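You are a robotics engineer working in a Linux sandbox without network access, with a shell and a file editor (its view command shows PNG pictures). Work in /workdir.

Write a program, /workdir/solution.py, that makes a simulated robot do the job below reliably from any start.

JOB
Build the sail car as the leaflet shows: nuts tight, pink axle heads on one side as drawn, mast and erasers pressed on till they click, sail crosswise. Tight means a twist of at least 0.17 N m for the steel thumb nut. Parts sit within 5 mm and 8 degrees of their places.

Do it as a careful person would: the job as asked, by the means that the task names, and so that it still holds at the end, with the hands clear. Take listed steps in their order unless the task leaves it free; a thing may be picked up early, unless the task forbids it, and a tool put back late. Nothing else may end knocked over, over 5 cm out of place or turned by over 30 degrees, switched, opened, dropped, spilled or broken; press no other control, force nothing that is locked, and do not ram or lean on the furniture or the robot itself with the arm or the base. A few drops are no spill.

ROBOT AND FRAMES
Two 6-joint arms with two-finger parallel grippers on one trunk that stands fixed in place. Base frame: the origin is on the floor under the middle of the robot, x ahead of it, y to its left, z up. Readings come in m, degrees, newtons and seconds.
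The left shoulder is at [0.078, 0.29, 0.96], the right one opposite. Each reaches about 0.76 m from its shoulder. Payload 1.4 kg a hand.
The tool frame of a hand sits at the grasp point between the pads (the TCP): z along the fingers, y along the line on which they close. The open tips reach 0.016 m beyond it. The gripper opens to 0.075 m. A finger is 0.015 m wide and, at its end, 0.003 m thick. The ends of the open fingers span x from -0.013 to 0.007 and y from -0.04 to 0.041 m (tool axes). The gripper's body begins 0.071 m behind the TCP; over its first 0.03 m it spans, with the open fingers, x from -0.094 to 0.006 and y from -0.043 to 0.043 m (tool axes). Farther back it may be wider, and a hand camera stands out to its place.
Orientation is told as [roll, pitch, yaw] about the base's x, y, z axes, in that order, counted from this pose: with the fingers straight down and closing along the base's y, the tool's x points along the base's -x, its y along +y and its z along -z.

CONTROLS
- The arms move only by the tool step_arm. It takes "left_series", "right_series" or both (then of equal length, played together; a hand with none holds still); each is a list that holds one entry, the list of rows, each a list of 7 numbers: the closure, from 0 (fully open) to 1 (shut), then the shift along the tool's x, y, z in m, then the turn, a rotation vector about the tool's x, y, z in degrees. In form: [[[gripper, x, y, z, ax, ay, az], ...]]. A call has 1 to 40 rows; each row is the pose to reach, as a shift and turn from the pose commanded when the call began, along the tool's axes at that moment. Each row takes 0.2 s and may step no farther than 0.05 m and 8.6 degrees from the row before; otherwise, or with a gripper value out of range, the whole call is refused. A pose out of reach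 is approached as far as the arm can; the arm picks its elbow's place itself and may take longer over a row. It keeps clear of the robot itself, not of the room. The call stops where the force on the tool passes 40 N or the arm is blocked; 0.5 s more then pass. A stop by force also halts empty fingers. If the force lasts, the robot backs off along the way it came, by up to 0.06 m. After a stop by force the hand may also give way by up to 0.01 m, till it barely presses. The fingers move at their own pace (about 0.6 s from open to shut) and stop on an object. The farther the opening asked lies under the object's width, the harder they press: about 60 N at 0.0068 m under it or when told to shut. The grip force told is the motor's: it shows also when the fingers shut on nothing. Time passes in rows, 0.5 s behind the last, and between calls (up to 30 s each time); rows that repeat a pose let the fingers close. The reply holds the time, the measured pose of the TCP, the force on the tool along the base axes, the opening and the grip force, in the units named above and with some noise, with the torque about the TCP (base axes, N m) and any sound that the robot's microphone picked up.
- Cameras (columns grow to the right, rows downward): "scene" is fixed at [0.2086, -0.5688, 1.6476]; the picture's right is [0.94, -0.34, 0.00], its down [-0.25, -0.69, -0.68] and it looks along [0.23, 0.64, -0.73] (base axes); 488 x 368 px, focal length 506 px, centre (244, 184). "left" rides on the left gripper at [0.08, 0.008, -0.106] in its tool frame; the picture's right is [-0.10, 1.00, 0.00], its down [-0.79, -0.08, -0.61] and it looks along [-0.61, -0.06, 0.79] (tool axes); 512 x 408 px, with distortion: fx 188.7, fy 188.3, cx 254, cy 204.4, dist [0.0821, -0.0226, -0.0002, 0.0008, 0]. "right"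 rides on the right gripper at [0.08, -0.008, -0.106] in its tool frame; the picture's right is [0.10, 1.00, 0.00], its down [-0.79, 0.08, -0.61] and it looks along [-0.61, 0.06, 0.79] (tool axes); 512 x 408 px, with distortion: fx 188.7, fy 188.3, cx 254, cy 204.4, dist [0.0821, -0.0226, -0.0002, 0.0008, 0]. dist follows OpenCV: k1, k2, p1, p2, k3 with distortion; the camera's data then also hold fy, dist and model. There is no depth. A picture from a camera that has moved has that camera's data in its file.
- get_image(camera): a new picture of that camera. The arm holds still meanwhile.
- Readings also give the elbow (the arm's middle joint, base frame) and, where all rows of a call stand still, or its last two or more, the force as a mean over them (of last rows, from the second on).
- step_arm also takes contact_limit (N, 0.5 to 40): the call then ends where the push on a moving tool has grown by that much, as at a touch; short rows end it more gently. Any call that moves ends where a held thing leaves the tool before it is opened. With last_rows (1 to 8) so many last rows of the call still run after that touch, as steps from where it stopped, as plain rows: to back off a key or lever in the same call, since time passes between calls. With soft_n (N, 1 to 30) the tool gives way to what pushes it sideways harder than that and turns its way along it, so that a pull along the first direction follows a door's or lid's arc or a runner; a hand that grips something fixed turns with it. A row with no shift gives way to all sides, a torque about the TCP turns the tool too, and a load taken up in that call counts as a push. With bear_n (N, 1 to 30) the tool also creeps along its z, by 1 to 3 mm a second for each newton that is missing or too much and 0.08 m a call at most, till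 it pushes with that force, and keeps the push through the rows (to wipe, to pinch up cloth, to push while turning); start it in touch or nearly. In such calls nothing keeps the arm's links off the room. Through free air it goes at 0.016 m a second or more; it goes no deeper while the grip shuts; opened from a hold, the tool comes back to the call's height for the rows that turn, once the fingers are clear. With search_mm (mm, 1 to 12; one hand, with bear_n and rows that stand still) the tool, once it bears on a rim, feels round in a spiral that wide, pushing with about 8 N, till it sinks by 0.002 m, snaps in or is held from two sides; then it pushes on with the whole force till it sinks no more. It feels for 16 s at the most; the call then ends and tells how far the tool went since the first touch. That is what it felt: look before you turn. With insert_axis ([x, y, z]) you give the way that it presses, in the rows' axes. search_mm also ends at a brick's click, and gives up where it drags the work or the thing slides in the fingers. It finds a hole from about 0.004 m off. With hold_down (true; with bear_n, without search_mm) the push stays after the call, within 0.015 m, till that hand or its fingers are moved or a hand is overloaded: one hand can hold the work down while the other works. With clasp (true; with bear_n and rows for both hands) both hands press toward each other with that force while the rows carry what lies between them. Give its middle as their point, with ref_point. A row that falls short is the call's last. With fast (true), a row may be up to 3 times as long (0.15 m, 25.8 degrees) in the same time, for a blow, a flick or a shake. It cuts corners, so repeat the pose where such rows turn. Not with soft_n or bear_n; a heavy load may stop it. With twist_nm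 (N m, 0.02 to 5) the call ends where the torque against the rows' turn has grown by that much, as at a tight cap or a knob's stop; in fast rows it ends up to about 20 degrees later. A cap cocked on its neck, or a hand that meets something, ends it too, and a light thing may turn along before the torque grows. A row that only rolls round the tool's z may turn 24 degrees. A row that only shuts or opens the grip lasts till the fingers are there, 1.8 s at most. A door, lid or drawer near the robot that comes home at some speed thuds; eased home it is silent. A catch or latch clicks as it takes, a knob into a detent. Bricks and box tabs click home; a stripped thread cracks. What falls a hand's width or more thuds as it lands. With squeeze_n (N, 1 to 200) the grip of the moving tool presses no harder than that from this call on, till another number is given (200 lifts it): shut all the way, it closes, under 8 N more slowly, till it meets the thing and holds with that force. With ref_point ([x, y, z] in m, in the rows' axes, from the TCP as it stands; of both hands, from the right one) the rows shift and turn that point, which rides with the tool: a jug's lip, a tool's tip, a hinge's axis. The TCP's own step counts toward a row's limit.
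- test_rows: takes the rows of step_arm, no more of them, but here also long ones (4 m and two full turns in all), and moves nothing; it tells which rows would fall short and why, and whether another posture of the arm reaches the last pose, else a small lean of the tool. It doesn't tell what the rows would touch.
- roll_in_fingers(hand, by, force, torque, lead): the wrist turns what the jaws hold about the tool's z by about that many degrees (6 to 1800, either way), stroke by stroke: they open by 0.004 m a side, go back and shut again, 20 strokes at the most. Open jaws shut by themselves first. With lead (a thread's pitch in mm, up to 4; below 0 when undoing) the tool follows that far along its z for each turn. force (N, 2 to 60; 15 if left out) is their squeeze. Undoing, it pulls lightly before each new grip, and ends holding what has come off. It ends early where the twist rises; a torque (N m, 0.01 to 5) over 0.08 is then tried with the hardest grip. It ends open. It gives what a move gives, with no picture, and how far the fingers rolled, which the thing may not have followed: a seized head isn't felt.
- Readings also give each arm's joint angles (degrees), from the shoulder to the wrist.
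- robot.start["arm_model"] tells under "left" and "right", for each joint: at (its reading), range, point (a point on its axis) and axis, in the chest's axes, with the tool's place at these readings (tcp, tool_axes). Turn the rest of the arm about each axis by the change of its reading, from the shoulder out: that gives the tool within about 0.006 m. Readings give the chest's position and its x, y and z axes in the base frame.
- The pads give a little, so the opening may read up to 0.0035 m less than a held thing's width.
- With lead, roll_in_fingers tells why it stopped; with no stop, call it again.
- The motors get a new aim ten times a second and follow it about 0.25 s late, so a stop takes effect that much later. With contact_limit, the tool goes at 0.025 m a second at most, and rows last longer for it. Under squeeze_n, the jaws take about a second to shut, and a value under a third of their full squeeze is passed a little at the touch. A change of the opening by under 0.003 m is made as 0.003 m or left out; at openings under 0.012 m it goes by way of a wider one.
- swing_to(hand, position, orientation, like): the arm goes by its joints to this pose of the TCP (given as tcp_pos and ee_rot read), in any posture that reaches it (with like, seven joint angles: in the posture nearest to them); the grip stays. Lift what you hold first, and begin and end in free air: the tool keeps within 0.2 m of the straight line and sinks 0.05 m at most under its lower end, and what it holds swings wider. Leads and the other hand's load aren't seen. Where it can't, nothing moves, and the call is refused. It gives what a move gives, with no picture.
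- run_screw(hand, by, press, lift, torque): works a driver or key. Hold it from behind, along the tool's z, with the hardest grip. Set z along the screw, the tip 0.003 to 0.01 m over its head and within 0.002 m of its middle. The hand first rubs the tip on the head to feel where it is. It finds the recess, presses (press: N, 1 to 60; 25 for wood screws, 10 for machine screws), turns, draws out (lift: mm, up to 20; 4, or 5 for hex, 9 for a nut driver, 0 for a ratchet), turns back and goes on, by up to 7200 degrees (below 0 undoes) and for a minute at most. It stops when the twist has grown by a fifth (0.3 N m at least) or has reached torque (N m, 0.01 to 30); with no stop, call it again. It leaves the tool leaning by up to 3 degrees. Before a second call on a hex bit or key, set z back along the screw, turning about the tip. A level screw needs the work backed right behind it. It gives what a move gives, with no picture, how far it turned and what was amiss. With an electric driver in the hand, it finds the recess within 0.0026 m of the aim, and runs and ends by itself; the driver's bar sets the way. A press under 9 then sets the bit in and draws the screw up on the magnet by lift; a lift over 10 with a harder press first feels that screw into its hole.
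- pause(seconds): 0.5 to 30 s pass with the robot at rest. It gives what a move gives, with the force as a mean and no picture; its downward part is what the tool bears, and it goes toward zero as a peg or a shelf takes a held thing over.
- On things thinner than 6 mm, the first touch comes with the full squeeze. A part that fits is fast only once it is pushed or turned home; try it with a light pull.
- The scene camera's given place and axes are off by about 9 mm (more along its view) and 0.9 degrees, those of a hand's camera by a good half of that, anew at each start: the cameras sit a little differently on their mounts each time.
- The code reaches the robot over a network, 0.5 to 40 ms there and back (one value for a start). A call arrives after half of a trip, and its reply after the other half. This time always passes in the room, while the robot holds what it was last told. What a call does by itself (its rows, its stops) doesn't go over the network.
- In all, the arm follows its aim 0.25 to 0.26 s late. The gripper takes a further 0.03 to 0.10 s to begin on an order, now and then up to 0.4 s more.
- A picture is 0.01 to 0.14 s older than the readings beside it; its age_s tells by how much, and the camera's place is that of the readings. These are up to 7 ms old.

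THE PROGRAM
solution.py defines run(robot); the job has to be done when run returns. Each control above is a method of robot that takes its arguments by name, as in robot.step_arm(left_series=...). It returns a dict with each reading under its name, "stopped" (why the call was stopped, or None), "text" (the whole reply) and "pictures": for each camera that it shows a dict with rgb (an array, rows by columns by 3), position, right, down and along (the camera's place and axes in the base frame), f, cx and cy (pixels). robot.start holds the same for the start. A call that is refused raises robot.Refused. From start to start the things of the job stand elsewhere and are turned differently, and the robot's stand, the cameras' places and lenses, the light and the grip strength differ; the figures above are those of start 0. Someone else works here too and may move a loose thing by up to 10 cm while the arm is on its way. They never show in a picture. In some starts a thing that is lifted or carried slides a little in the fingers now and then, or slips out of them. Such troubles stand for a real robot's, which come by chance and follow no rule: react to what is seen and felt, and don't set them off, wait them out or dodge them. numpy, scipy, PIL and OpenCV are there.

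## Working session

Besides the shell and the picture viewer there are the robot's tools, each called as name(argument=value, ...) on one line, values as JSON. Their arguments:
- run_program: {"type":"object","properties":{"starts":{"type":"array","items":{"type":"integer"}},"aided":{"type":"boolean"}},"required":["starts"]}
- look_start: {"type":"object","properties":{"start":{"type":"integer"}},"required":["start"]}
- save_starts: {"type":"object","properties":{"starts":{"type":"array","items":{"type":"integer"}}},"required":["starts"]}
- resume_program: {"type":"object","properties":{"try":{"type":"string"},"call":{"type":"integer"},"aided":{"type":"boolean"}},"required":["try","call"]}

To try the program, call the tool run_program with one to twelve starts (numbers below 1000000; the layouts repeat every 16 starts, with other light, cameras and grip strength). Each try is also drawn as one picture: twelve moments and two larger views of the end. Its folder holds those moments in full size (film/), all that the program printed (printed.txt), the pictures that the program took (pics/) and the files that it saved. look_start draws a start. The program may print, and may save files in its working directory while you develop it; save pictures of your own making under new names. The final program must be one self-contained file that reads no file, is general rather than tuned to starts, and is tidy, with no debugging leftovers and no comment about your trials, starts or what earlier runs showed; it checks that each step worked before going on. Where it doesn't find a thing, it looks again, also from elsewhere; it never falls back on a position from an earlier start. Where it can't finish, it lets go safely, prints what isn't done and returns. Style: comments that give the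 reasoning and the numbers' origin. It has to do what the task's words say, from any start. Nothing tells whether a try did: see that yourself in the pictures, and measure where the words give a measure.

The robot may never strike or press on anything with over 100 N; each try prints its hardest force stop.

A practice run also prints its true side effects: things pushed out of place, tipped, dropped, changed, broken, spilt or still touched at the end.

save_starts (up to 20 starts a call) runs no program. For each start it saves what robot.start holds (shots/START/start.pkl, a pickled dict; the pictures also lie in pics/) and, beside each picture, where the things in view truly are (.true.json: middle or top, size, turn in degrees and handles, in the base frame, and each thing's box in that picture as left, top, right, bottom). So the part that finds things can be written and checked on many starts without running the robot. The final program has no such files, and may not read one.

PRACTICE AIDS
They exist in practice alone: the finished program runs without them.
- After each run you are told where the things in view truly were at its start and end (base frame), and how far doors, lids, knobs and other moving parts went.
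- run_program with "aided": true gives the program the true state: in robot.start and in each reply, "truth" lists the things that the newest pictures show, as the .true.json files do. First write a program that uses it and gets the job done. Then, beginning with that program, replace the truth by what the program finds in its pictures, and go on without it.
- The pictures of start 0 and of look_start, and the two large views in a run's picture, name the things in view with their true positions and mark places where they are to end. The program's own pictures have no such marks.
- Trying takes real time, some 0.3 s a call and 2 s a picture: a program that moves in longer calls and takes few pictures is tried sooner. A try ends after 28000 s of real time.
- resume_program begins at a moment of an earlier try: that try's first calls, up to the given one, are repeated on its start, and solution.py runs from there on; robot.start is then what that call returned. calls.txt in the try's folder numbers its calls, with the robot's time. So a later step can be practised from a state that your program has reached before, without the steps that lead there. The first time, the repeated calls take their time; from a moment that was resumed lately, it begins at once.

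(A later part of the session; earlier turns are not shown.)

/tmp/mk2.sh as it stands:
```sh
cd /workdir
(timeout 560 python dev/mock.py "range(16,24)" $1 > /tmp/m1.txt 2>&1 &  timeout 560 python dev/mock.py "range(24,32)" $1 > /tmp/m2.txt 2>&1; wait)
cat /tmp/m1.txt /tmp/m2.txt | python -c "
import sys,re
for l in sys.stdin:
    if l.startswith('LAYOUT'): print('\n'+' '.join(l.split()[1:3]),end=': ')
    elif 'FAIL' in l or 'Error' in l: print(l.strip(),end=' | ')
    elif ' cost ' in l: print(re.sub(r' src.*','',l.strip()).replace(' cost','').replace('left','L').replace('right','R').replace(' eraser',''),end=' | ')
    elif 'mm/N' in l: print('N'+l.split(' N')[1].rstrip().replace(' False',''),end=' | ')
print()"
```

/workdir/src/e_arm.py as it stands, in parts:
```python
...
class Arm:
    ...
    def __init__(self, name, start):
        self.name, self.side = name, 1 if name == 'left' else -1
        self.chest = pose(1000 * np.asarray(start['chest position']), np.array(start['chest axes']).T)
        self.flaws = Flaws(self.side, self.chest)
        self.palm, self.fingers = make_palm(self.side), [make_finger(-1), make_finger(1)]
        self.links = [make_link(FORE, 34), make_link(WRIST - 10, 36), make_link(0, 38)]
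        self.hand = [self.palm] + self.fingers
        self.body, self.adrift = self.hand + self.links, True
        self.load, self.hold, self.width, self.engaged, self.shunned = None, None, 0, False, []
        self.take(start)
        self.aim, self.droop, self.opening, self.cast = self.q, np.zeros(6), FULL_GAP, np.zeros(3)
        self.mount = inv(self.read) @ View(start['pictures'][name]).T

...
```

```bash
cd /workdir; wc -l src/*.py; sed -i 's/self.body, self.adrift = self.hand + self.links, True/self.body, self.adrift = self.hand + self.links, False/' src/e_arm.py; cat src/f_move.py
```

```text
   102 src/a_head.py
   495 src/b_vision.py
    68 src/c_kin.py
   271 src/d_kit.py
   223 src/e_arm.py
   185 src/f_move.py
   311 src/g_see.py
   376 src/h_handle.py
   567 src/i_build.py
  2598 total


# ---------------------------------------------------------------------------------------------
# Moving among the things.
# ---------------------------------------------------------------------------------------------

class Moving:
    """The two arms, the things on the table, and the ways to move the one among the other."""

    def __init__(self, robot):
        self.robot, self.random = robot, np.random.default_rng(1)
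        self.left, self.right = self.arms = Arm('left', robot.start), Arm('right', robot.start)
        self.board, self.table, self.shelf, self.chassis = make_board(), make_table(), make_shelf(), make_chassis()
        self.deck, self.mast, self.sail = make_deck(), make_mast(), make_sail()
        self.nuts = [make_nut(), make_nut()]
        self.wheels = [make_wheel(x, y) for x, y in WHEEL_STORES]
        self.axles = [make_axle(x) for x in AXLE_STORES]
        self.hubs = [make_eraser('hub eraser', WHITE, along((x, y + 18.2, 8.3), -Y)) for x, y in HUB_STORES]
        self.cap = make_eraser('mast eraser', ORANGE, None)
        self.parts = [self.deck, *self.nuts, *self.wheels, *self.axles, *self.hubs, self.mast, self.sail, self.cap]

    def other(self, arm):
        return self.right if arm is self.left else self.left

    def holder(self, part):
        return next((arm for arm in self.arms if arm.load is part), None)

    def standing(self, but=()):
        """The things whose places are known and that no hand holds."""
        loads = [arm.load for arm in self.arms]
        things = [self.board, self.table, self.shelf, self.chassis] + [p for p in self.parts if p.known]
        self.shelf.T = self.right.flaws.base
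        return [thing for thing in things if thing not in loads and thing not in but]

    def everything(self):
        return self.standing() + self.left.things + self.right.things

    def call(self, control, **arguments):
        try:
            reply = getattr(self.robot, control)(**arguments)
        except self.robot.Refused as reason:
            raise NoWay(str(reason))
        sounds = ' '.join(line for line in reply['text'].splitlines() if line.startswith('heard'))
        for arm in self.arms:
            arm.take(reply)
            if arm.engaged and arm.load in [*self.hubs, self.mast, self.cap] and ('snap' in sounds or 'click' in sounds):
                arm.load.fast = True
        return reply

    def anchor(self, arm):
        """Rows count from the pose last told, which no reading gives; swing_to tells the arm a known one."""
        arm.adrift = True
        for _ in range(2):
            aim = arm.q
            rot = Rotation.from_matrix(arm.read[:3, :3] @ DOWN).as_euler('xyz', degrees=True)
            try:
                self.call('swing_to', hand=arm.name, position=list(arm.read[:3, 3] / 1000), orientation=list(rot))
                arm.adrift = False
                break
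            except NoWay:
                # It doesn't set out from the edge of what the robot allows, so the aim is first led back by rows.
                self.call('step_arm', **{arm.name + '_series': [arm.rows(arm.paced([arm.aim, aim]))]})
            finally:
                arm.aim = aim

    def send(self, series, **options):
        """Plays each arm's joint aims, a row each."""
        limit = 3 if options.get('fast') else 1
        for arm, aims in series.items():
            series[arm] = []
            for a, b in zip([arm.aim] + aims, aims):
                step = offset(chain(a, arm.side)[2], chain(b, arm.side)[2])
                n = 1 + int(max(np.linalg.norm(step[:3]) / 48, np.linalg.norm(step[3:]) / 8.3) / limit)
                series[arm] += list(np.linspace(a, b, n + (n > 1) + 1)[1:])
        length = max(map(len, series.values()))
        for first in range(0, length, 40):
            part = {arm: (aims + aims[-1:] * length)[first:min(first + 40, length)] for arm, aims in series.items()}
            reply = self.call('step_arm', **{arm.name + '_series': [arm.rows(aims)] for arm, aims in part.items()}, **options)
            stopped, short = reply['stopped'], re.search(r'out of reach.*?row (\d+)', reply['text'])
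            for arm, aims in part.items():
                arm.aim = arm.q if stopped else ([arm.aim] + aims)[int(short[1]) - 1 if short else -1]
                if stopped or short:
                    self.anchor(arm)
            if stopped or short:
                raise (Slip if 'left the tool' in (stopped or '') else Trouble)(stopped or 'a pose was out of reach')

    def grip(self, arm, opening, squeeze=None):
        arm.opening = opening
        self.send({arm: [arm.aim]}, **({'squeeze_n': float(squeeze)} if squeeze else {}))

    def follow(self, arm, corners, pace, free=True, push=None):
        """Takes the joints through these readings. Each aim leads by the joint's friction and droop, and for the load's push."""
        leads = [FRICTION * np.clip((b - a) / 0.2, -1, 1) for a, b in zip([arm.q] + corners, corners)]
        aims = [q + lead + arm.droop for q, lead in zip(corners, leads)]
        if push is not None:
            aims = [aim + arm.strain(q, push, arm.hold[:3, 3]) for aim, q in zip(aims, corners)]
        self.send({arm: arm.paced([arm.aim] + aims, pace, min(8, pace / 3))})
        if free:
            arm.droop = arm.droop + 0.3 * np.clip(corners[-1] - arm.q, -1, 1)

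    def glide(self, arm, T, pace=14.0, free=True, push=None):
        """Moves the tool in a straight line. free: nothing is going to be touched."""
        step = offset(arm.T, T)
        n = 1 + int(np.linalg.norm(step[:3]) / 25 + np.linalg.norm(step[3:]) / 8)
        self.follow(arm, [arm.flaws.joints(between(arm.T, T, (i + 1) / n)) for i in range(n)], pace, free, push)

    def home_in(self, arm, T, at, tolerance, slack=None, tries=5):
        """
        The joints stick and slip, so a move ends a mm or two off. This corrects the aims till the tool's point
        `at` is within the tolerance of where pose T has it; along the direction `slack` it may be 2.5 times that.
        """
        care = np.eye(3) if slack is None else np.eye(3) - 0.6 * np.outer(slack, slack)
        for left in range(tries, -1, -1):
            miss, tilt = care @ (apply(T, at) - apply(arm.T, at)), turn_of(T @ inv(arm.T))
            if not left and np.linalg.norm(miss) > tolerance + 4:
                raise Trouble('something holds the %s hand up' % arm.name)
            if not left or np.linalg.norm(miss) < tolerance and np.linalg.norm(tilt) < 1.5:
                return
            R = arm.flaws.base[:3, :3]
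            J = block_diag(care @ R, 0.7 * R) @ jacobian(arm.flaws.bent(arm.q), arm.side, at)
            step = np.linalg.solve(J.T @ J + 0.5 * np.eye(6), J.T @ np.r_[miss, 0.7 * tilt])
            bound = 2.5 * FRICTION + np.abs(step)
            self.send({arm: [arm.q + arm.droop + np.clip(arm.aim + 0.9 * step - arm.q - arm.droop, -bound, bound)]})

    def room(self, arm, q, within, alone=False):
        """How far the arm with its load would be from everything else at these joint readings."""
        own = arm.show(q, None, max(arm.gap, arm.opening))
        gap = clearance(own, self.standing(), within)
        if not alone:
            # The robot refuses to bring the arms within about 35 mm of each other.
            gap = min(gap, clearance(own, self.other(arm).things, within), clearance(arm.body, self.other(arm).body, within + 25) - 25)
        arm.show()
        return gap

    def passable(self, arm, a, b, ends):
        """Whether the joints' straight way from a to b is clear: by 18 mm, or less near the trip's tight ends."""
        length, share = np.abs(b - a) @ [9, 9, 8, 4.5, 4, 2.2] / 1.6 + 1e-6, 0.0      # about the mm that the hand goes
        while share < 1:
            q = a + share * (b - a)
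            p = chain(q, arm.side)[2][:3, 3]
            need = min([18] + [gap + 0.12 * np.linalg.norm(p - end) for end, gap in ends])
            gap = self.room(arm, q, need + 30)
            if gap < need:
                return False
            share += max(8, gap - need / 2) / length
        return True

    def route(self, arm, start, goal):
        """The joint readings on the shortest clear way to the goal, over stops on high or, failing those, at random."""
        ends = [(chain(q, arm.side)[2][:3, 3], 0.6 * self.room(arm, q, 30) - 1.5) for q in (start, goal)]
        # Leaning the upper arm back lifts the hand; bending the elbow with it draws the hand in as well.
        lifts = [np.array([0, -back, bend, -bend / 2, 0, 0]) for back, bend in ((4, 0), (10, 0), (20, 5), (25, 25))]
        fresh = [PARKED] + [q + lift for q in (start, goal, (start + goal) / 2) for lift in lifts]
        fresh += [arm.flaws.joints(shifted(arm.flaws.pose(q), rise * Z)) for q in (start, goal) for rise in (40, 110)]
        stops, tried = [start, goal], {}
        for scatter in (5, 10, 15, 20):
            stops += [q for q in fresh if (q > LOWEST + 2).all() and (q < HIGHEST - 2).all() and self.room(arm, q, 10) >= 10]
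            lengths = 4 + np.abs(np.array(stops)[:, None] - stops) @ [1, 1, 1, 0.5, 0.5, 0.5]
            while len(tried) < 40 * scatter:
                for (i, j), clear in tried.items():
                    lengths[i, j] = lengths[j, i] = lengths[i, j] if clear else np.inf
                onward, way = dijkstra(lengths, indices=1, return_predecessors=True)[1], [0]
                if onward[0] < 0:
                    break
                while way[-1] != 1:
                    way.append(onward[way[-1]])
                for i, j in sorted(zip(way, way[1:]), key=lambda leg: lengths[leg]):
                    if (i, j) not in tried:
                        tried[i, j] = self.passable(arm, stops[i], stops[j], ends)
                    if not tried[i, j]:
                        break
                else:
                    return [stops[i] for i in way[1:]]
            fresh = [q + scatter * self.random.normal(size=6) * [0.7, 0.7, 1, 2, 2, 2] for q in (start, goal) for _ in range(25)]
        raise NoWay('no free way for the %s hand' % arm.name)

    def travel(self, arm, goal):
        """Takes the arm round the things to a tool pose or to joint readings."""
        self.follow(arm, self.route(arm, arm.q, arm.flaws.joints(goal) if goal.ndim == 2 else goal), 45)
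        if arm.adrift:
            self.anchor(arm)

    def park(self, arm):
        if np.abs(arm.q - PARKED).max() > 5 and not arm.load:
            self.travel(arm, PARKED)
```

```bash
cd /workdir; time bash /tmp/mk2.sh hub,axle,wheel,nut,mast,sail,room,deck
```

```text
16 0: deck L 7.4 | nut L 0.5 | nut R 2.2 | mast R 1.3 | wheel L 0.0 | wheel L 0.0 | wheel L 0.8 | wheel R 0.1 | axle L 2.9 | wheel R 0.3 | axle L 3.3 | wheel R 10.3 | FAIL the front axle no free way for the right hand | hub R 12.3 | axle L 17.1 | N 23 32 | hub R 13.0 | axle L 19.2 | N 15.6 17 | mast L 7.7 | N 24.4 | sail R 2.4 | sail R 4.4 | mast L 5.6 | N 24.4 | 
17 1: deck R 8.2 | nut L 0.6 | nut L 1.3 | mast L 2.5 | wheel L 0.4 | wheel L 0.0 | wheel R 1.2 | wheel R 0.1 | axle L 2.9 | wheel R 0.2 | axle L 3.2 | wheel R 7.4 | FAIL the front axle no free way for the right hand | hub R 14.4 | axle L 17.1 | N 32 32 | hub R 11.7 | axle L 18.9 | N 14.2 10.8 | mast L 9.7 | N 24.0 | sail R 3.1 | sail R 3.1 | mast L 7.5 | N 23.1 | 
18 2: deck L 7.4 | nut L 0.5 | nut L 2.5 | mast L 4.7 | wheel L 0.0 | wheel L 0.0 | wheel L 0.8 | wheel R 0.1 | axle L 2.9 | wheel R 0.2 | axle L 3.3 | wheel R 11.3 | FAIL the front axle no free way for the right hand | hub R 12.3 | axle L 17.0 | N 23 32 | hub R 13.1 | axle L 19.2 | N 15.6 17 | mast L 7.7 | N 24.3 | sail R 2.3 | sail R 4.3 | mast L 5.6 | N 24.1 | 
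19 3: deck L 7.5 | nut L 0.4 | nut L 1.4 | mast R 2.3 | wheel L 0.0 | wheel L 0.0 | wheel L 0.8 | wheel R 0.2 | axle L 3.4 | wheel R 6.4 | axle L 3.2 | wheel R 8.0 | FAIL the front axle no free way for the right hand | hub R 12.1 | axle L 19.4 | N 20.2 28 | hub R 13.0 | axle L 19.2 | N 15.9 16.8 | mast L 7.7 | N 24.0 | sail R 2.4 | sail R 4.4 | mast L 9.9 | N 24.5 | 
20 4: deck R 4.9 | nut L 1.3 | nut R 1.3 | mast L 1.3 | wheel L 0.4 | wheel L 0.1 | wheel R 0.5 | wheel R 0.1 | axle L 1.1 | wheel R 0.1 | axle L 1.2 | wheel R 0.5 | hub R 12.5 | axle L 17.3 | N 24 28 | hub R 10.5 | axle L 18.8 | N 17 18 | mast R 7.3 | N 22.1 | sail R 8.7 | mast R 8.7 | N 22.7 | 
21 5: deck R 4.5 | nut L 0.2 | nut R 4.6 | mast L 2.4 | wheel L 0.0 | wheel L 0.0 | wheel R 0.6 | wheel R 0.1 | axle L 2.0 | wheel R 0.1 | axle L 1.6 | wheel R 0.6 | hub R 11.5 | axle L 16.8 | N 32 32 | hub R 11.6 | axle L 17.3 | N 32 32 | mast R 5.3 | N 22.9 | sail R 3.8 | mast L 6.3 | N 24.2 | 
22 6: deck L 4.4 | nut L 0.2 | nut R 4.2 | mast L 1.2 | wheel L 0.0 | wheel L 0.0 | wheel L 0.2 | wheel R 0.1 | axle L 2.7 | wheel R 0.3 | axle L 2.3 | wheel R 2.9 | hub R 13.6 | axle L 17.2 | N 21.1 32 | hub R 13.6 | axle L 17.1 | N 17.6 22 | mast L 5.8 | N 23.8 | sail R 5.3 | mast L 6.1 | N 24.5 | 
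23 7: deck R 8.8 | nut L 0.7 | nut L 1.4 | mast R 1.3 | wheel L 0.4 | wheel L 0.0 | wheel R 1.2 | wheel R 0.1 | axle L 2.6 | wheel R 0.2 | FAIL the rear axle no free way for the right hand | axle L 1.9 | wheel R 2.1 | hub R 12.5 | axle L 17.6 | N 32 32 | hub R 10.8 | axle L 16.7 | N 31.7 28 | mast L 9.6 | N 24.6 | sail R 3.2 | sail R 3.2 | mast L 6.7 | N 22.6 | 
24 8: deck R 4.0 | nut L 0.4 | nut R 1.1 | mast L 1.2 | wheel L 0.1 | wheel L 0.0 | wheel R 0.1 | wheel R 0.0 | axle L 1.6 | wheel R 0.1 | axle L 1.4 | wheel R 0.1 | hub R 9.1 | axle L 18.6 | N 32 29 | hub R 11.0 | axle L 17.6 | N 17 10.7 | mast R 4.7 | N 23.7 | sail R 3.5 | mast R 8.9 | N 24.6 | 
25 9: deck R 8.2 | nut L 0.8 | nut L 1.3 | mast R 10.5 | wheel L 0.4 | wheel L 0.0 | wheel R 1.2 | wheel R 0.1 | axle L 3.5 | wheel R 7.0 | FAIL the rear axle no free way for the right hand | axle L 2.1 | wheel R 2.0 | hub R 14.3 | axle L 18.7 | N 21 21 | hub R 11.6 | axle L 16.7 | N 31.8 28 | mast L 9.7 | N 24.6 | sail R 3.1 | sail R 3.2 | mast L 9.6 | N 23.1 | 
26 10: deck R 8.2 | nut L 0.7 | nut L 1.3 | mast L 3.2 | wheel L 0.4 | wheel L 0.0 | wheel R 1.1 | wheel R 0.1 | axle L 2.4 | wheel R 0.2 | FAIL the rear axle no free way for the right hand | axle L 1.7 | wheel R 2.0 | hub R 13.5 | axle L 17.6 | N 32 32 | hub R 11.4 | axle L 16.8 | N 32 28 | mast L 10.2 | N 24.7 | sail R 3.1 | sail R 3.3 | mast L 6.6 | N 22.9 | 
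27 11: deck R 4.9 | nut R 1.2 | nut R 1.4 | mast R 2.3 | wheel L 0.4 | wheel L 0.1 | wheel R 0.5 | wheel R 0.1 | axle L 1.3 | wheel R 0.1 | axle L 1.3 | wheel R 0.5 | hub R 12.2 | axle L 17.2 | N 32 32 | hub R 10.6 | axle L 18.8 | N 17 18.1 | mast R 7.6 | N 22.7 | sail R 8.7 | mast R 8.9 | N 22.3 | 
28 12: deck L 7.4 | nut L 0.6 | nut L 1.2 | wheel L 0.0 | wheel L 0.0 | wheel L 0.8 | wheel R 0.1 | axle L 2.9 | wheel R 0.3 | axle L 3.3 | wheel R 12.5 | FAIL the front axle no free way for the right hand | hub R 12.3 | axle L 16.9 | N 23 32 | hub R 12.3 | axle L 19.1 | N 14.1 10.6 | mast L 7.7 | N 24.1 | sail R 2.4 | sail R 4.4 | mast R 5.5 | mast L 5.2 | N 23.8 | 
29 13: deck L 4.4 | nut L 0.2 | nut R 8.5 | nut L 1.6 | mast L 5.9 | wheel L 0.0 | wheel L 0.0 | wheel L 0.2 | wheel R 0.1 | axle L 2.7 | wheel R 0.3 | axle L 2.3 | wheel R 2.9 | hub R 13.6 | axle L 17.2 | N 21.2 32 | hub R 13.6 | axle L 17.1 | N 17.7 22 | mast L 5.8 | N 23.8 | sail R 5.3 | mast L 8.8 | N 24.6 | 
30 14: deck L 3.6 | nut L 0.1 | nut R 2.5 | wheel L 0.0 | wheel L 0.0 | wheel L 0.2 | wheel L 0.4 | axle L 3.1 | wheel R 7.3 | FAIL the rear axle no free way for the right hand | axle L 3.6 | wheel R 9.7 | FAIL the front axle no free way for the right hand | hub R 13.6 | axle L 17.8 | N 17.3 32 | hub R 13.9 | axle L 17.7 | N 10.2 18 | mast L 4.7 | N 25.6 | sail L 5.0 | mast L 12.9 | N 30.2 | 
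31 15: deck L 4.4 | nut L 0.2 | nut L 0.5 | wheel L 0.0 | wheel L 0.0 | wheel L 0.3 | wheel R 0.1 | axle L 2.5 | wheel R 0.3 | axle L 3.5 | wheel R 4.6 | FAIL the front axle no free way for the right hand | hub R 13.6 | axle L 17.0 | N 21.2 32 | hub R 13.5 | axle L 16.1 | N 22.5 25 | mast L 5.8 | N 24.5 | sail R 5.3 | mast L 11.1 | N 25.6 | 
real	2m33.201s
user	4m35.365s
sys	0m2.394s
```

```bash
cd /workdir; cat src/e_arm.py; cat dev/mock.py
```

```text
# ---------------------------------------------------------------------------------------------
# An arm: where its hand truly is, and how it has to be told to get somewhere.
# ---------------------------------------------------------------------------------------------

STIFFNESS = np.array([80.0, 80, 80, 10, 10, 10])        # N m a radian that a joint trails its aim
FRICTION = np.array([0.17, 0.3, 0.17, 0.27, 0.27, 0.24])    # degrees that a moving joint trails for friction
PARKED = np.array([0.0, 0, 100, 75, 90, 0])             # folded up in front of its shoulder, clear of the kit


class Trouble(Exception):
    """Something has gone otherwise than planned."""


class NoWay(Trouble):
    """No clear way was found; nothing has moved."""


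class Slip(Trouble):
    """What the pads held has slid between them, or out."""


class Flaws:
    """
    The readings miss the hand by some mm and degrees. Nearly all of that comes from the joints' zeros, their
    sag under the arm's weight, the board's place and the camera's mount. These 24 numbers are fitted to the
    places that the camera has found for the hand. What is left over is passed on to postures near by.
    """
    PRIOR = np.r_[[2.5] * 6, 0.01, 0.2, 0.3, 0.8, 0.8, 0.5, 20, 20, 4, 0.3, 0.3, 2, 0.5, 0.5, 0.5, 0.2, 0.2, 0.2] ** 2
    NEAR, ANEW = spread(0.7, 0.7, 0.7, 0.12, 0.12, 0.12), spread(0.25, 0.25, 0.25, 0.05, 0.05, 0.05)

    def __init__(self, side, chest):
        self.side, self.chest, self.x, self.fixes = side, chest, np.zeros(24), []
        self.postures, self.weights = np.zeros((0, 6)), np.zeros((0, 6))
        self.slopes, self.inverse = np.zeros((0, 24)), np.zeros((0, 0))

    @property
    def base(self):
        """The chest's pose in the board's frame."""
        return nudge(self.x[12:18]) @ self.chest

    def weight(self, q):
        """The torques, in N m, of about a kilogram each at the elbow, the wrist and the gripper."""
        points, axes, T = chain(q, self.side)
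        levers = np.array([points[2], points[3], apply(T, (-40, 0, -130))])[:, None] - points
        return -0.00981 * (np.cross(axes, levers)[..., 2] * (np.arange(6) < [[2], [3], [6]])).sum(0)

    def bent(self, q):
        return q + self.x[:6] + self.x[6:12] * self.weight(q)

    def likeness(self, q):
        return np.exp(-0.5 * (((q - self.postures) / [15, 15, 20, 25, 25, 40]) ** 2).sum(1))

    def tip(self, q):
        return nudge(self.x[18:] + self.NEAR @ (self.likeness(q) @ self.weights))

    def pose(self, q):
        """The tool's true pose at these readings."""
        return self.base @ chain(self.bent(q), self.side)[2] @ self.tip(q)

    def joints(self, T):
        """The readings at which the tool truly has this pose."""
        q = solve_joints(inv(self.base) @ T, self.side)[0]
        for _ in range(2):
            q = q + solve_joints(inv(self.base) @ T @ inv(self.tip(q)), self.side)[0] - self.bent(q)
        return q

    def many_joints(self, T):
        """The same, roughly, for many poses; and the reach that is left to the arm as it is told."""
        q, spare = solve_joints(inv(self.base) @ T, self.side)
        typical = np.array([0.0, 40, 80, 40, 90, 0])
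        q = q + typical - self.bent(typical)
        told = (UPPER + FORE) * (1 - np.cos(np.radians(np.maximum(q[..., 2] - BEND, 0)) / 2))
        return q, np.minimum(spare, told)

    def slope(self, q):
        """The tool's pose without the part passed on, and how it goes with each of the 24 numbers."""
        bent = self.bent(q)
        flange = chain(bent, self.side)[2]
        T = self.base @ flange @ nudge(self.x[18:])
        J = block_diag(flange[:3, :3].T, flange[:3, :3].T) @ jacobian(bent, self.side)
        board = block_diag(T[:3, :3].T, T[:3, :3].T)
        board[:3, 3:] = T[:3, :3].T @ np.radians(np.cross(np.eye(3), T[:3, 3])).T
        return T, np.c_[J, J * self.weight(q), board, np.eye(6)]

    def learn(self, q, T, doubt):
        self.fixes = self.fixes[-44:] + [(q, T, doubt)]
        self.postures = np.array([fix[0] for fix in self.fixes])
        rest = np.kron([self.likeness(q) for q in self.postures], self.NEAR)
        rest += block_diag(*[fix[2] + self.ANEW for fix in self.fixes])
        for _ in range(3 if len(self.fixes) < 4 else 1):
            poses, slopes = zip(*[self.slope(q) for q in self.postures])
            self.slopes = np.vstack(slopes)
            misses = np.concatenate([offset(T, fix[1]) for T, fix in zip(poses, self.fixes)])
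            self.inverse = np.linalg.inv(self.slopes * self.PRIOR @ self.slopes.T + rest)
            weights = self.inverse @ (misses + self.slopes @ self.x)
            self.x, self.weights = self.PRIOR * (weights @ self.slopes), weights.reshape(-1, 6)

    def doubt(self, q):
        """The covariance of pose(q), in the tool's frame."""
        slope = self.slope(q)[1]
        shared = slope * self.PRIOR @ self.slopes.T + np.kron(self.likeness(q), self.NEAR)
        return slope * self.PRIOR @ slope.T + self.NEAR + self.ANEW - shared @ self.inverse @ shared.T


class Arm:
    """
    q: the joints as read. aim: as last told; only roughly known while adrift. T: the tool's true pose.
    load, hold, width: the part in the hand, its pose in the tool and its width between the pads.
    engaged: it sits on or in its mate, and can be let go.
    shunned: the postures in which the present step has gone wrong. cast: its camera's colour cast.
    """

    def __init__(self, name, start):
        self.name, self.side = name, 1 if name == 'left' else -1
        self.chest = pose(1000 * np.asarray(start['chest position']), np.array(start['chest axes']).T)
        self.flaws = Flaws(self.side, self.chest)
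        self.palm, self.fingers = make_palm(self.side), [make_finger(-1), make_finger(1)]
        self.links = [make_link(FORE, 34), make_link(WRIST - 10, 36), make_link(0, 38)]
        self.hand = [self.palm] + self.fingers
        self.body, self.adrift = self.hand + self.links, False
        self.load, self.hold, self.width, self.engaged, self.shunned = None, None, 0, False, []
        self.take(start)
        self.aim, self.droop, self.opening, self.cast = self.q, np.zeros(6), FULL_GAP, np.zeros(3)
        self.mount = inv(self.read) @ View(start['pictures'][name]).T

    def take(self, reply):
        R = Rotation.from_euler('xyz', reply[self.name + '_ee_rot'], degrees=True).as_matrix() @ DOWN
        self.read = pose(1000 * np.asarray(reply[self.name + '_tcp_pos']), R)
        self.q = solve_joints(inv(self.chest) @ self.read, self.side)[0]
        self.gap = 1000 * reply[self.name + '_finger_gap']
        self.refresh()

    def refresh(self):
        self.T = self.flaws.pose(self.q)
        self.show()

    def show(self, q=None, T=None, gap=None):
        """Puts the arm's model, with its load, in a posture (by default the present one) and returns its things."""
        if q is None:
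            q, T = self.q, self.T
        points, _, flange = chain(self.flaws.bent(q), self.side)
        base = self.flaws.base
        points, T = apply(base, points), base @ flange if T is None else T
        self.palm.T = T
        for finger, outward in zip(self.fingers, (-1, 1)):
            finger.T = T @ pose(outward * (self.gap if gap is None else gap) / 2 * Y)
        for link, a, b in zip(self.links, points[2:], points[3:]):
            link.T = along(a, b - a)
        if self.load:
            self.load.T = T @ self.hold
        return self.things

    @property
    def things(self):
        return self.body + ([self.load] if self.load else [])

    def rows(self, aims):
        """step_arm's rows for a series of joint aims."""
        origin, closure = chain(self.aim, self.side)[2], float(np.clip(1 - self.opening / FULL_GAP, 0, 1))
        steps = [offset(origin, chain(q, self.side)[2]) for q in aims]
        return [[closure, *map(float, step[:3] / 1000), *map(float, step[3:])] for step in steps]

    def paced(self, corners, pace=45.0, degrees=8.0):
        """Joint aims, a row apart, through the corners; a row goes `pace` mm or so many degrees at the most."""
        corners = np.array(corners)
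        fine = np.vstack([corners[:1]] + [np.linspace(a, b, 2 + int(np.abs(b - a).max() / 3))[1:]
                                          for a, b in zip(corners, corners[1:])])
        poses = [chain(q, self.side)[2] for q in fine]
        steps = np.array([offset(A, B) for A, B in zip(poses, poses[1:])])
        lengths = np.maximum(np.linalg.norm(steps[:, :3], axis=1) / pace, np.linalg.norm(steps[:, 3:], axis=1) / degrees)
        way = np.r_[0, np.cumsum(lengths + 1e-9)]
        # A soft arm swings, so the speed builds up and dies down over two rows.
        for n in itertools.count(1):
            speed = np.minimum(1, np.minimum(np.arange(1, n + 1), np.arange(n, 0, -1)) / 2.5)
            if speed.sum() >= way[-1]:
                at = np.cumsum(speed) / speed.sum() * way[-1]
                return list(np.array([np.interp(at, way, column) for column in fine.T]).T)

    def strain(self, q, force, at):
        """By how many degrees the joints' aims must lead, for a point `at` of the tool to push with this force."""
        J = jacobian(self.flaws.bent(q), self.side, at)[:3]
        return np.degrees(np.degrees(J.T @ (self.flaws.base[:3, :3].T @ force)) / 1000 / STIFFNESS)

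    def give(self, q, way, point):
        """For one posture or many: by how many mm the tool's aim must lead for each newton of a push along `way` at the point."""
        (points, axes, tcp, _), base = skeleton(q, self.side), self.flaws.base
        torques = np.cross(axes, apply(inv(base), point) - points) @ (way @ base[:3, :3]) / 1000
        return np.linalg.norm(np.einsum('j...,j...i,j->...i', torques, np.cross(axes, tcp - points), 1 / STIFFNESS), axis=-1)

    def unease(self, T):
        """For many tool poses: how awkward each is (infinite out of reach), and the joints."""
        q, spare = self.flaws.many_joints(T)
        margin = np.minimum(q - LOWEST, HIGHEST - q).min(-1)
        cost = (np.maximum(45 - spare, 0) / 20) ** 2 + (np.maximum(20 - margin, 0) / 10) ** 2
        cost += ((q[..., 4] - 90) / 70) ** 2 + (q[..., 5] / 150) ** 2
        for posture in self.shunned:
            cost += 3 * np.exp(-(((q - posture) / [8, 8, 12, 15, 15, 25]) ** 2).sum(-1))
        # A nearly straight arm sticks: it needs 10 mm to spare, which bends the elbow by 22 degrees.
        return np.where((spare > 10) & (margin > 4), cost, np.inf), q

    def calibrate(self, views):
        """Finds the camera's place on the hand from the outline of the open fingers."""
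        points, runs = [], []
        for finger, corners in OUTLINE:
            corners = (np.array(corners) + finger * FULL_GAP / 2 * Y) * [1, self.side, 1]
            for a, b in zip(corners, corners[1:]):
                for share in np.linspace(0.08, 0.92, 4 + int(np.linalg.norm(b - a) / 2)):
                    points.append(a + share * (b - a))
                    runs.append(unit(b - a))
        points, runs = apply(inv(self.mount), points), np.array(runs) @ self.mount[:3, :3]
        run = views[0].pixels(points + 0.1 * runs) - views[0].pixels(points)
        dark_to_light = np.tile(weigh(np.full(3, 0.9)), (len(points), 1))
        sets = [Edges(view, points, self.side * unit(run[:, ::-1] * [-1, 1]), dark_to_light, np.ones(len(points)))
                for view in views]
        doubt = spread(3.5, 3.5, 5.5, 0.35, 0.35, 0.35)     # as the task gives it: 5 mm and half a degree
        start = guess(sets, lambda shifts, turns: [v.pixels((points - shifts[:, None]) @ turns) for v in views], doubt)
        x, _, hits = settle(lambda x: [v.pixels(apply(inv(nudge(x)), points)) for v in views], sets,
                            np.linalg.inv(doubt), (4, 3, 2, 1.5), start)
        if hits.mean() > 0.6:
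            self.mount = self.mount @ nudge(x)
        return hits.mean() > 0.6
"""Kinematic dry run: perfect arm, no pictures."""
exec(open('/workdir/dev/lib.py').read())
class R:
    class Refused(Exception): pass
    def __init__(s, n): s.start = pickle.load(open(f'/workdir/shots/{n}/start.pkl', 'rb'))
def true_pose(n, t, part):
    c = board_of(n, t['centre'])
    if part.name == 'nut':
        if t['tilt'] < 5 or t['tilt'] > 175:
            return along(c, -Z if n == 13 and c[2] < 0 else Z)
        return pose(c, spin(1, -t['tilt']))
    yaw = CAPYAW[n]; d = np.array([np.cos(np.radians(yaw)), np.sin(np.radians(yaw)), 0])
    if n == 13: d = unit(d - 0.35 * Z)
    return along(c - 18.5 * d, d)
CAPYAW = [169, -24, 65, -29, 159, 3, 20, 162, 158, 156, -32, -7, 90, 14, 121, 73]
class Mock(Building):
    t = 0
    def send(s, series, **o):
        s.t += 0.5 + 0.2 * max(map(len, series.values()))
        for arm, aims in series.items():
            arm.aim = arm.q = aims[-1]
            arm.gap = max(arm.opening, s.width) if arm.opening < s.width else arm.opening
            arm.refresh()
    width = 0
    def look(s, arms, doubts=None): return {k: True for k in list(arms) + list(doubts or {})}
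    def scan(s, arms, part, *a): return {part: 1}
    def survey(s): pass
    def seek(s, part): pass
    def press(s, arm, place, way, backing=None):
        if VERBOSE: print('    press mm/N', arm.give(arm.q, way, arm.load.p).round(1), backing is not None and s.left.give(s.left.q, way, s.left.load.p).round(1), 'N', s.strongest(arm, way).round(1), backing is not None and s.strongest(s.left, -way).round(1))
        arm.load.fast = True
    def lean(s, pushes):
        for arm, rows in pushes.items(): s.glide(arm, s.tool_for(arm, shifted(rows[-1][0], -4 * Z * (rows[-1][1][2] == -3))))
    def tighten(s, *a): return 0.4
    def best_stroke(s, nut):
        o = super().best_stroke(nut); s.width = 23.6; VERBOSE and print('    stroke', o[0].name, o[1], o[2][0] - o[2][-1]); return o
    def take(s, plan):
        s.width = plan.width
        p = plan.part
        if VERBOSE: print('    %s %s cost %.1f src z%s dst z%s at %s q%s' % (p.name, plan.arm.name, plan.cost, np.round((p.T @ plan.like @ plan.grasp)[:3, 2], 2), np.round((plan.places[-1] @ plan.grasp)[:3, 2], 2), np.round(plan.places[-1][:3, 3]), np.round(plan.arm.flaws.joints(plan.places[-1] @ plan.grasp))), 'g', np.round(plan.grasp[:3, 3]))
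        super().take(plan)
def mock(n):
    seed, n = n // 16 * (n + 1), n % 16; c = Mock(R(n))
    for a in c.arms:
        a.flaws.chest = inv(pose(np.r_[CENTRE[n], .751] * 1000)) @ a.chest; a.q = a.aim = PARKED
        if seed: a.flaws.x[:12] = FL[(2 * seed + (a.side > 0)) % len(FL)]
        a.refresh()
    for part, t in zip(c.nuts + [c.cap], truth(n, 'nut') + truth(n, 'orange')):
        part.T = true_pose(n, t, part); part.known = part.sure = True
    return c
VERBOSE = True
FL = pickle.load(open('/workdir/dev/flaws.pkl', 'rb'))
if __name__ == '__main__':
    only = sys.argv[2].split(',') if len(sys.argv) > 2 else None
    for n in eval(sys.argv[1]):
        c = mock(n); print('LAYOUT', n, n % 16, CENTRE[n % 16])
        for name, done, step in c.steps():
            if done: continue
            t0, s0 = time.process_time(), c.t
            VERBOSE = not only or any(w in name for w in only)
            try: step()
            except Trouble as t:
                print('  FAIL', name, t)
                for a in c.arms: a.load = None; a.q = a.aim = PARKED; a.refresh()
            if VERBOSE: print('  %s cpu %.1f sim %.0f' % (name, time.process_time() - t0, c.t - s0))
        print('total cpu %.0f sim %.0f' % (time.process_time(), c.t))
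```

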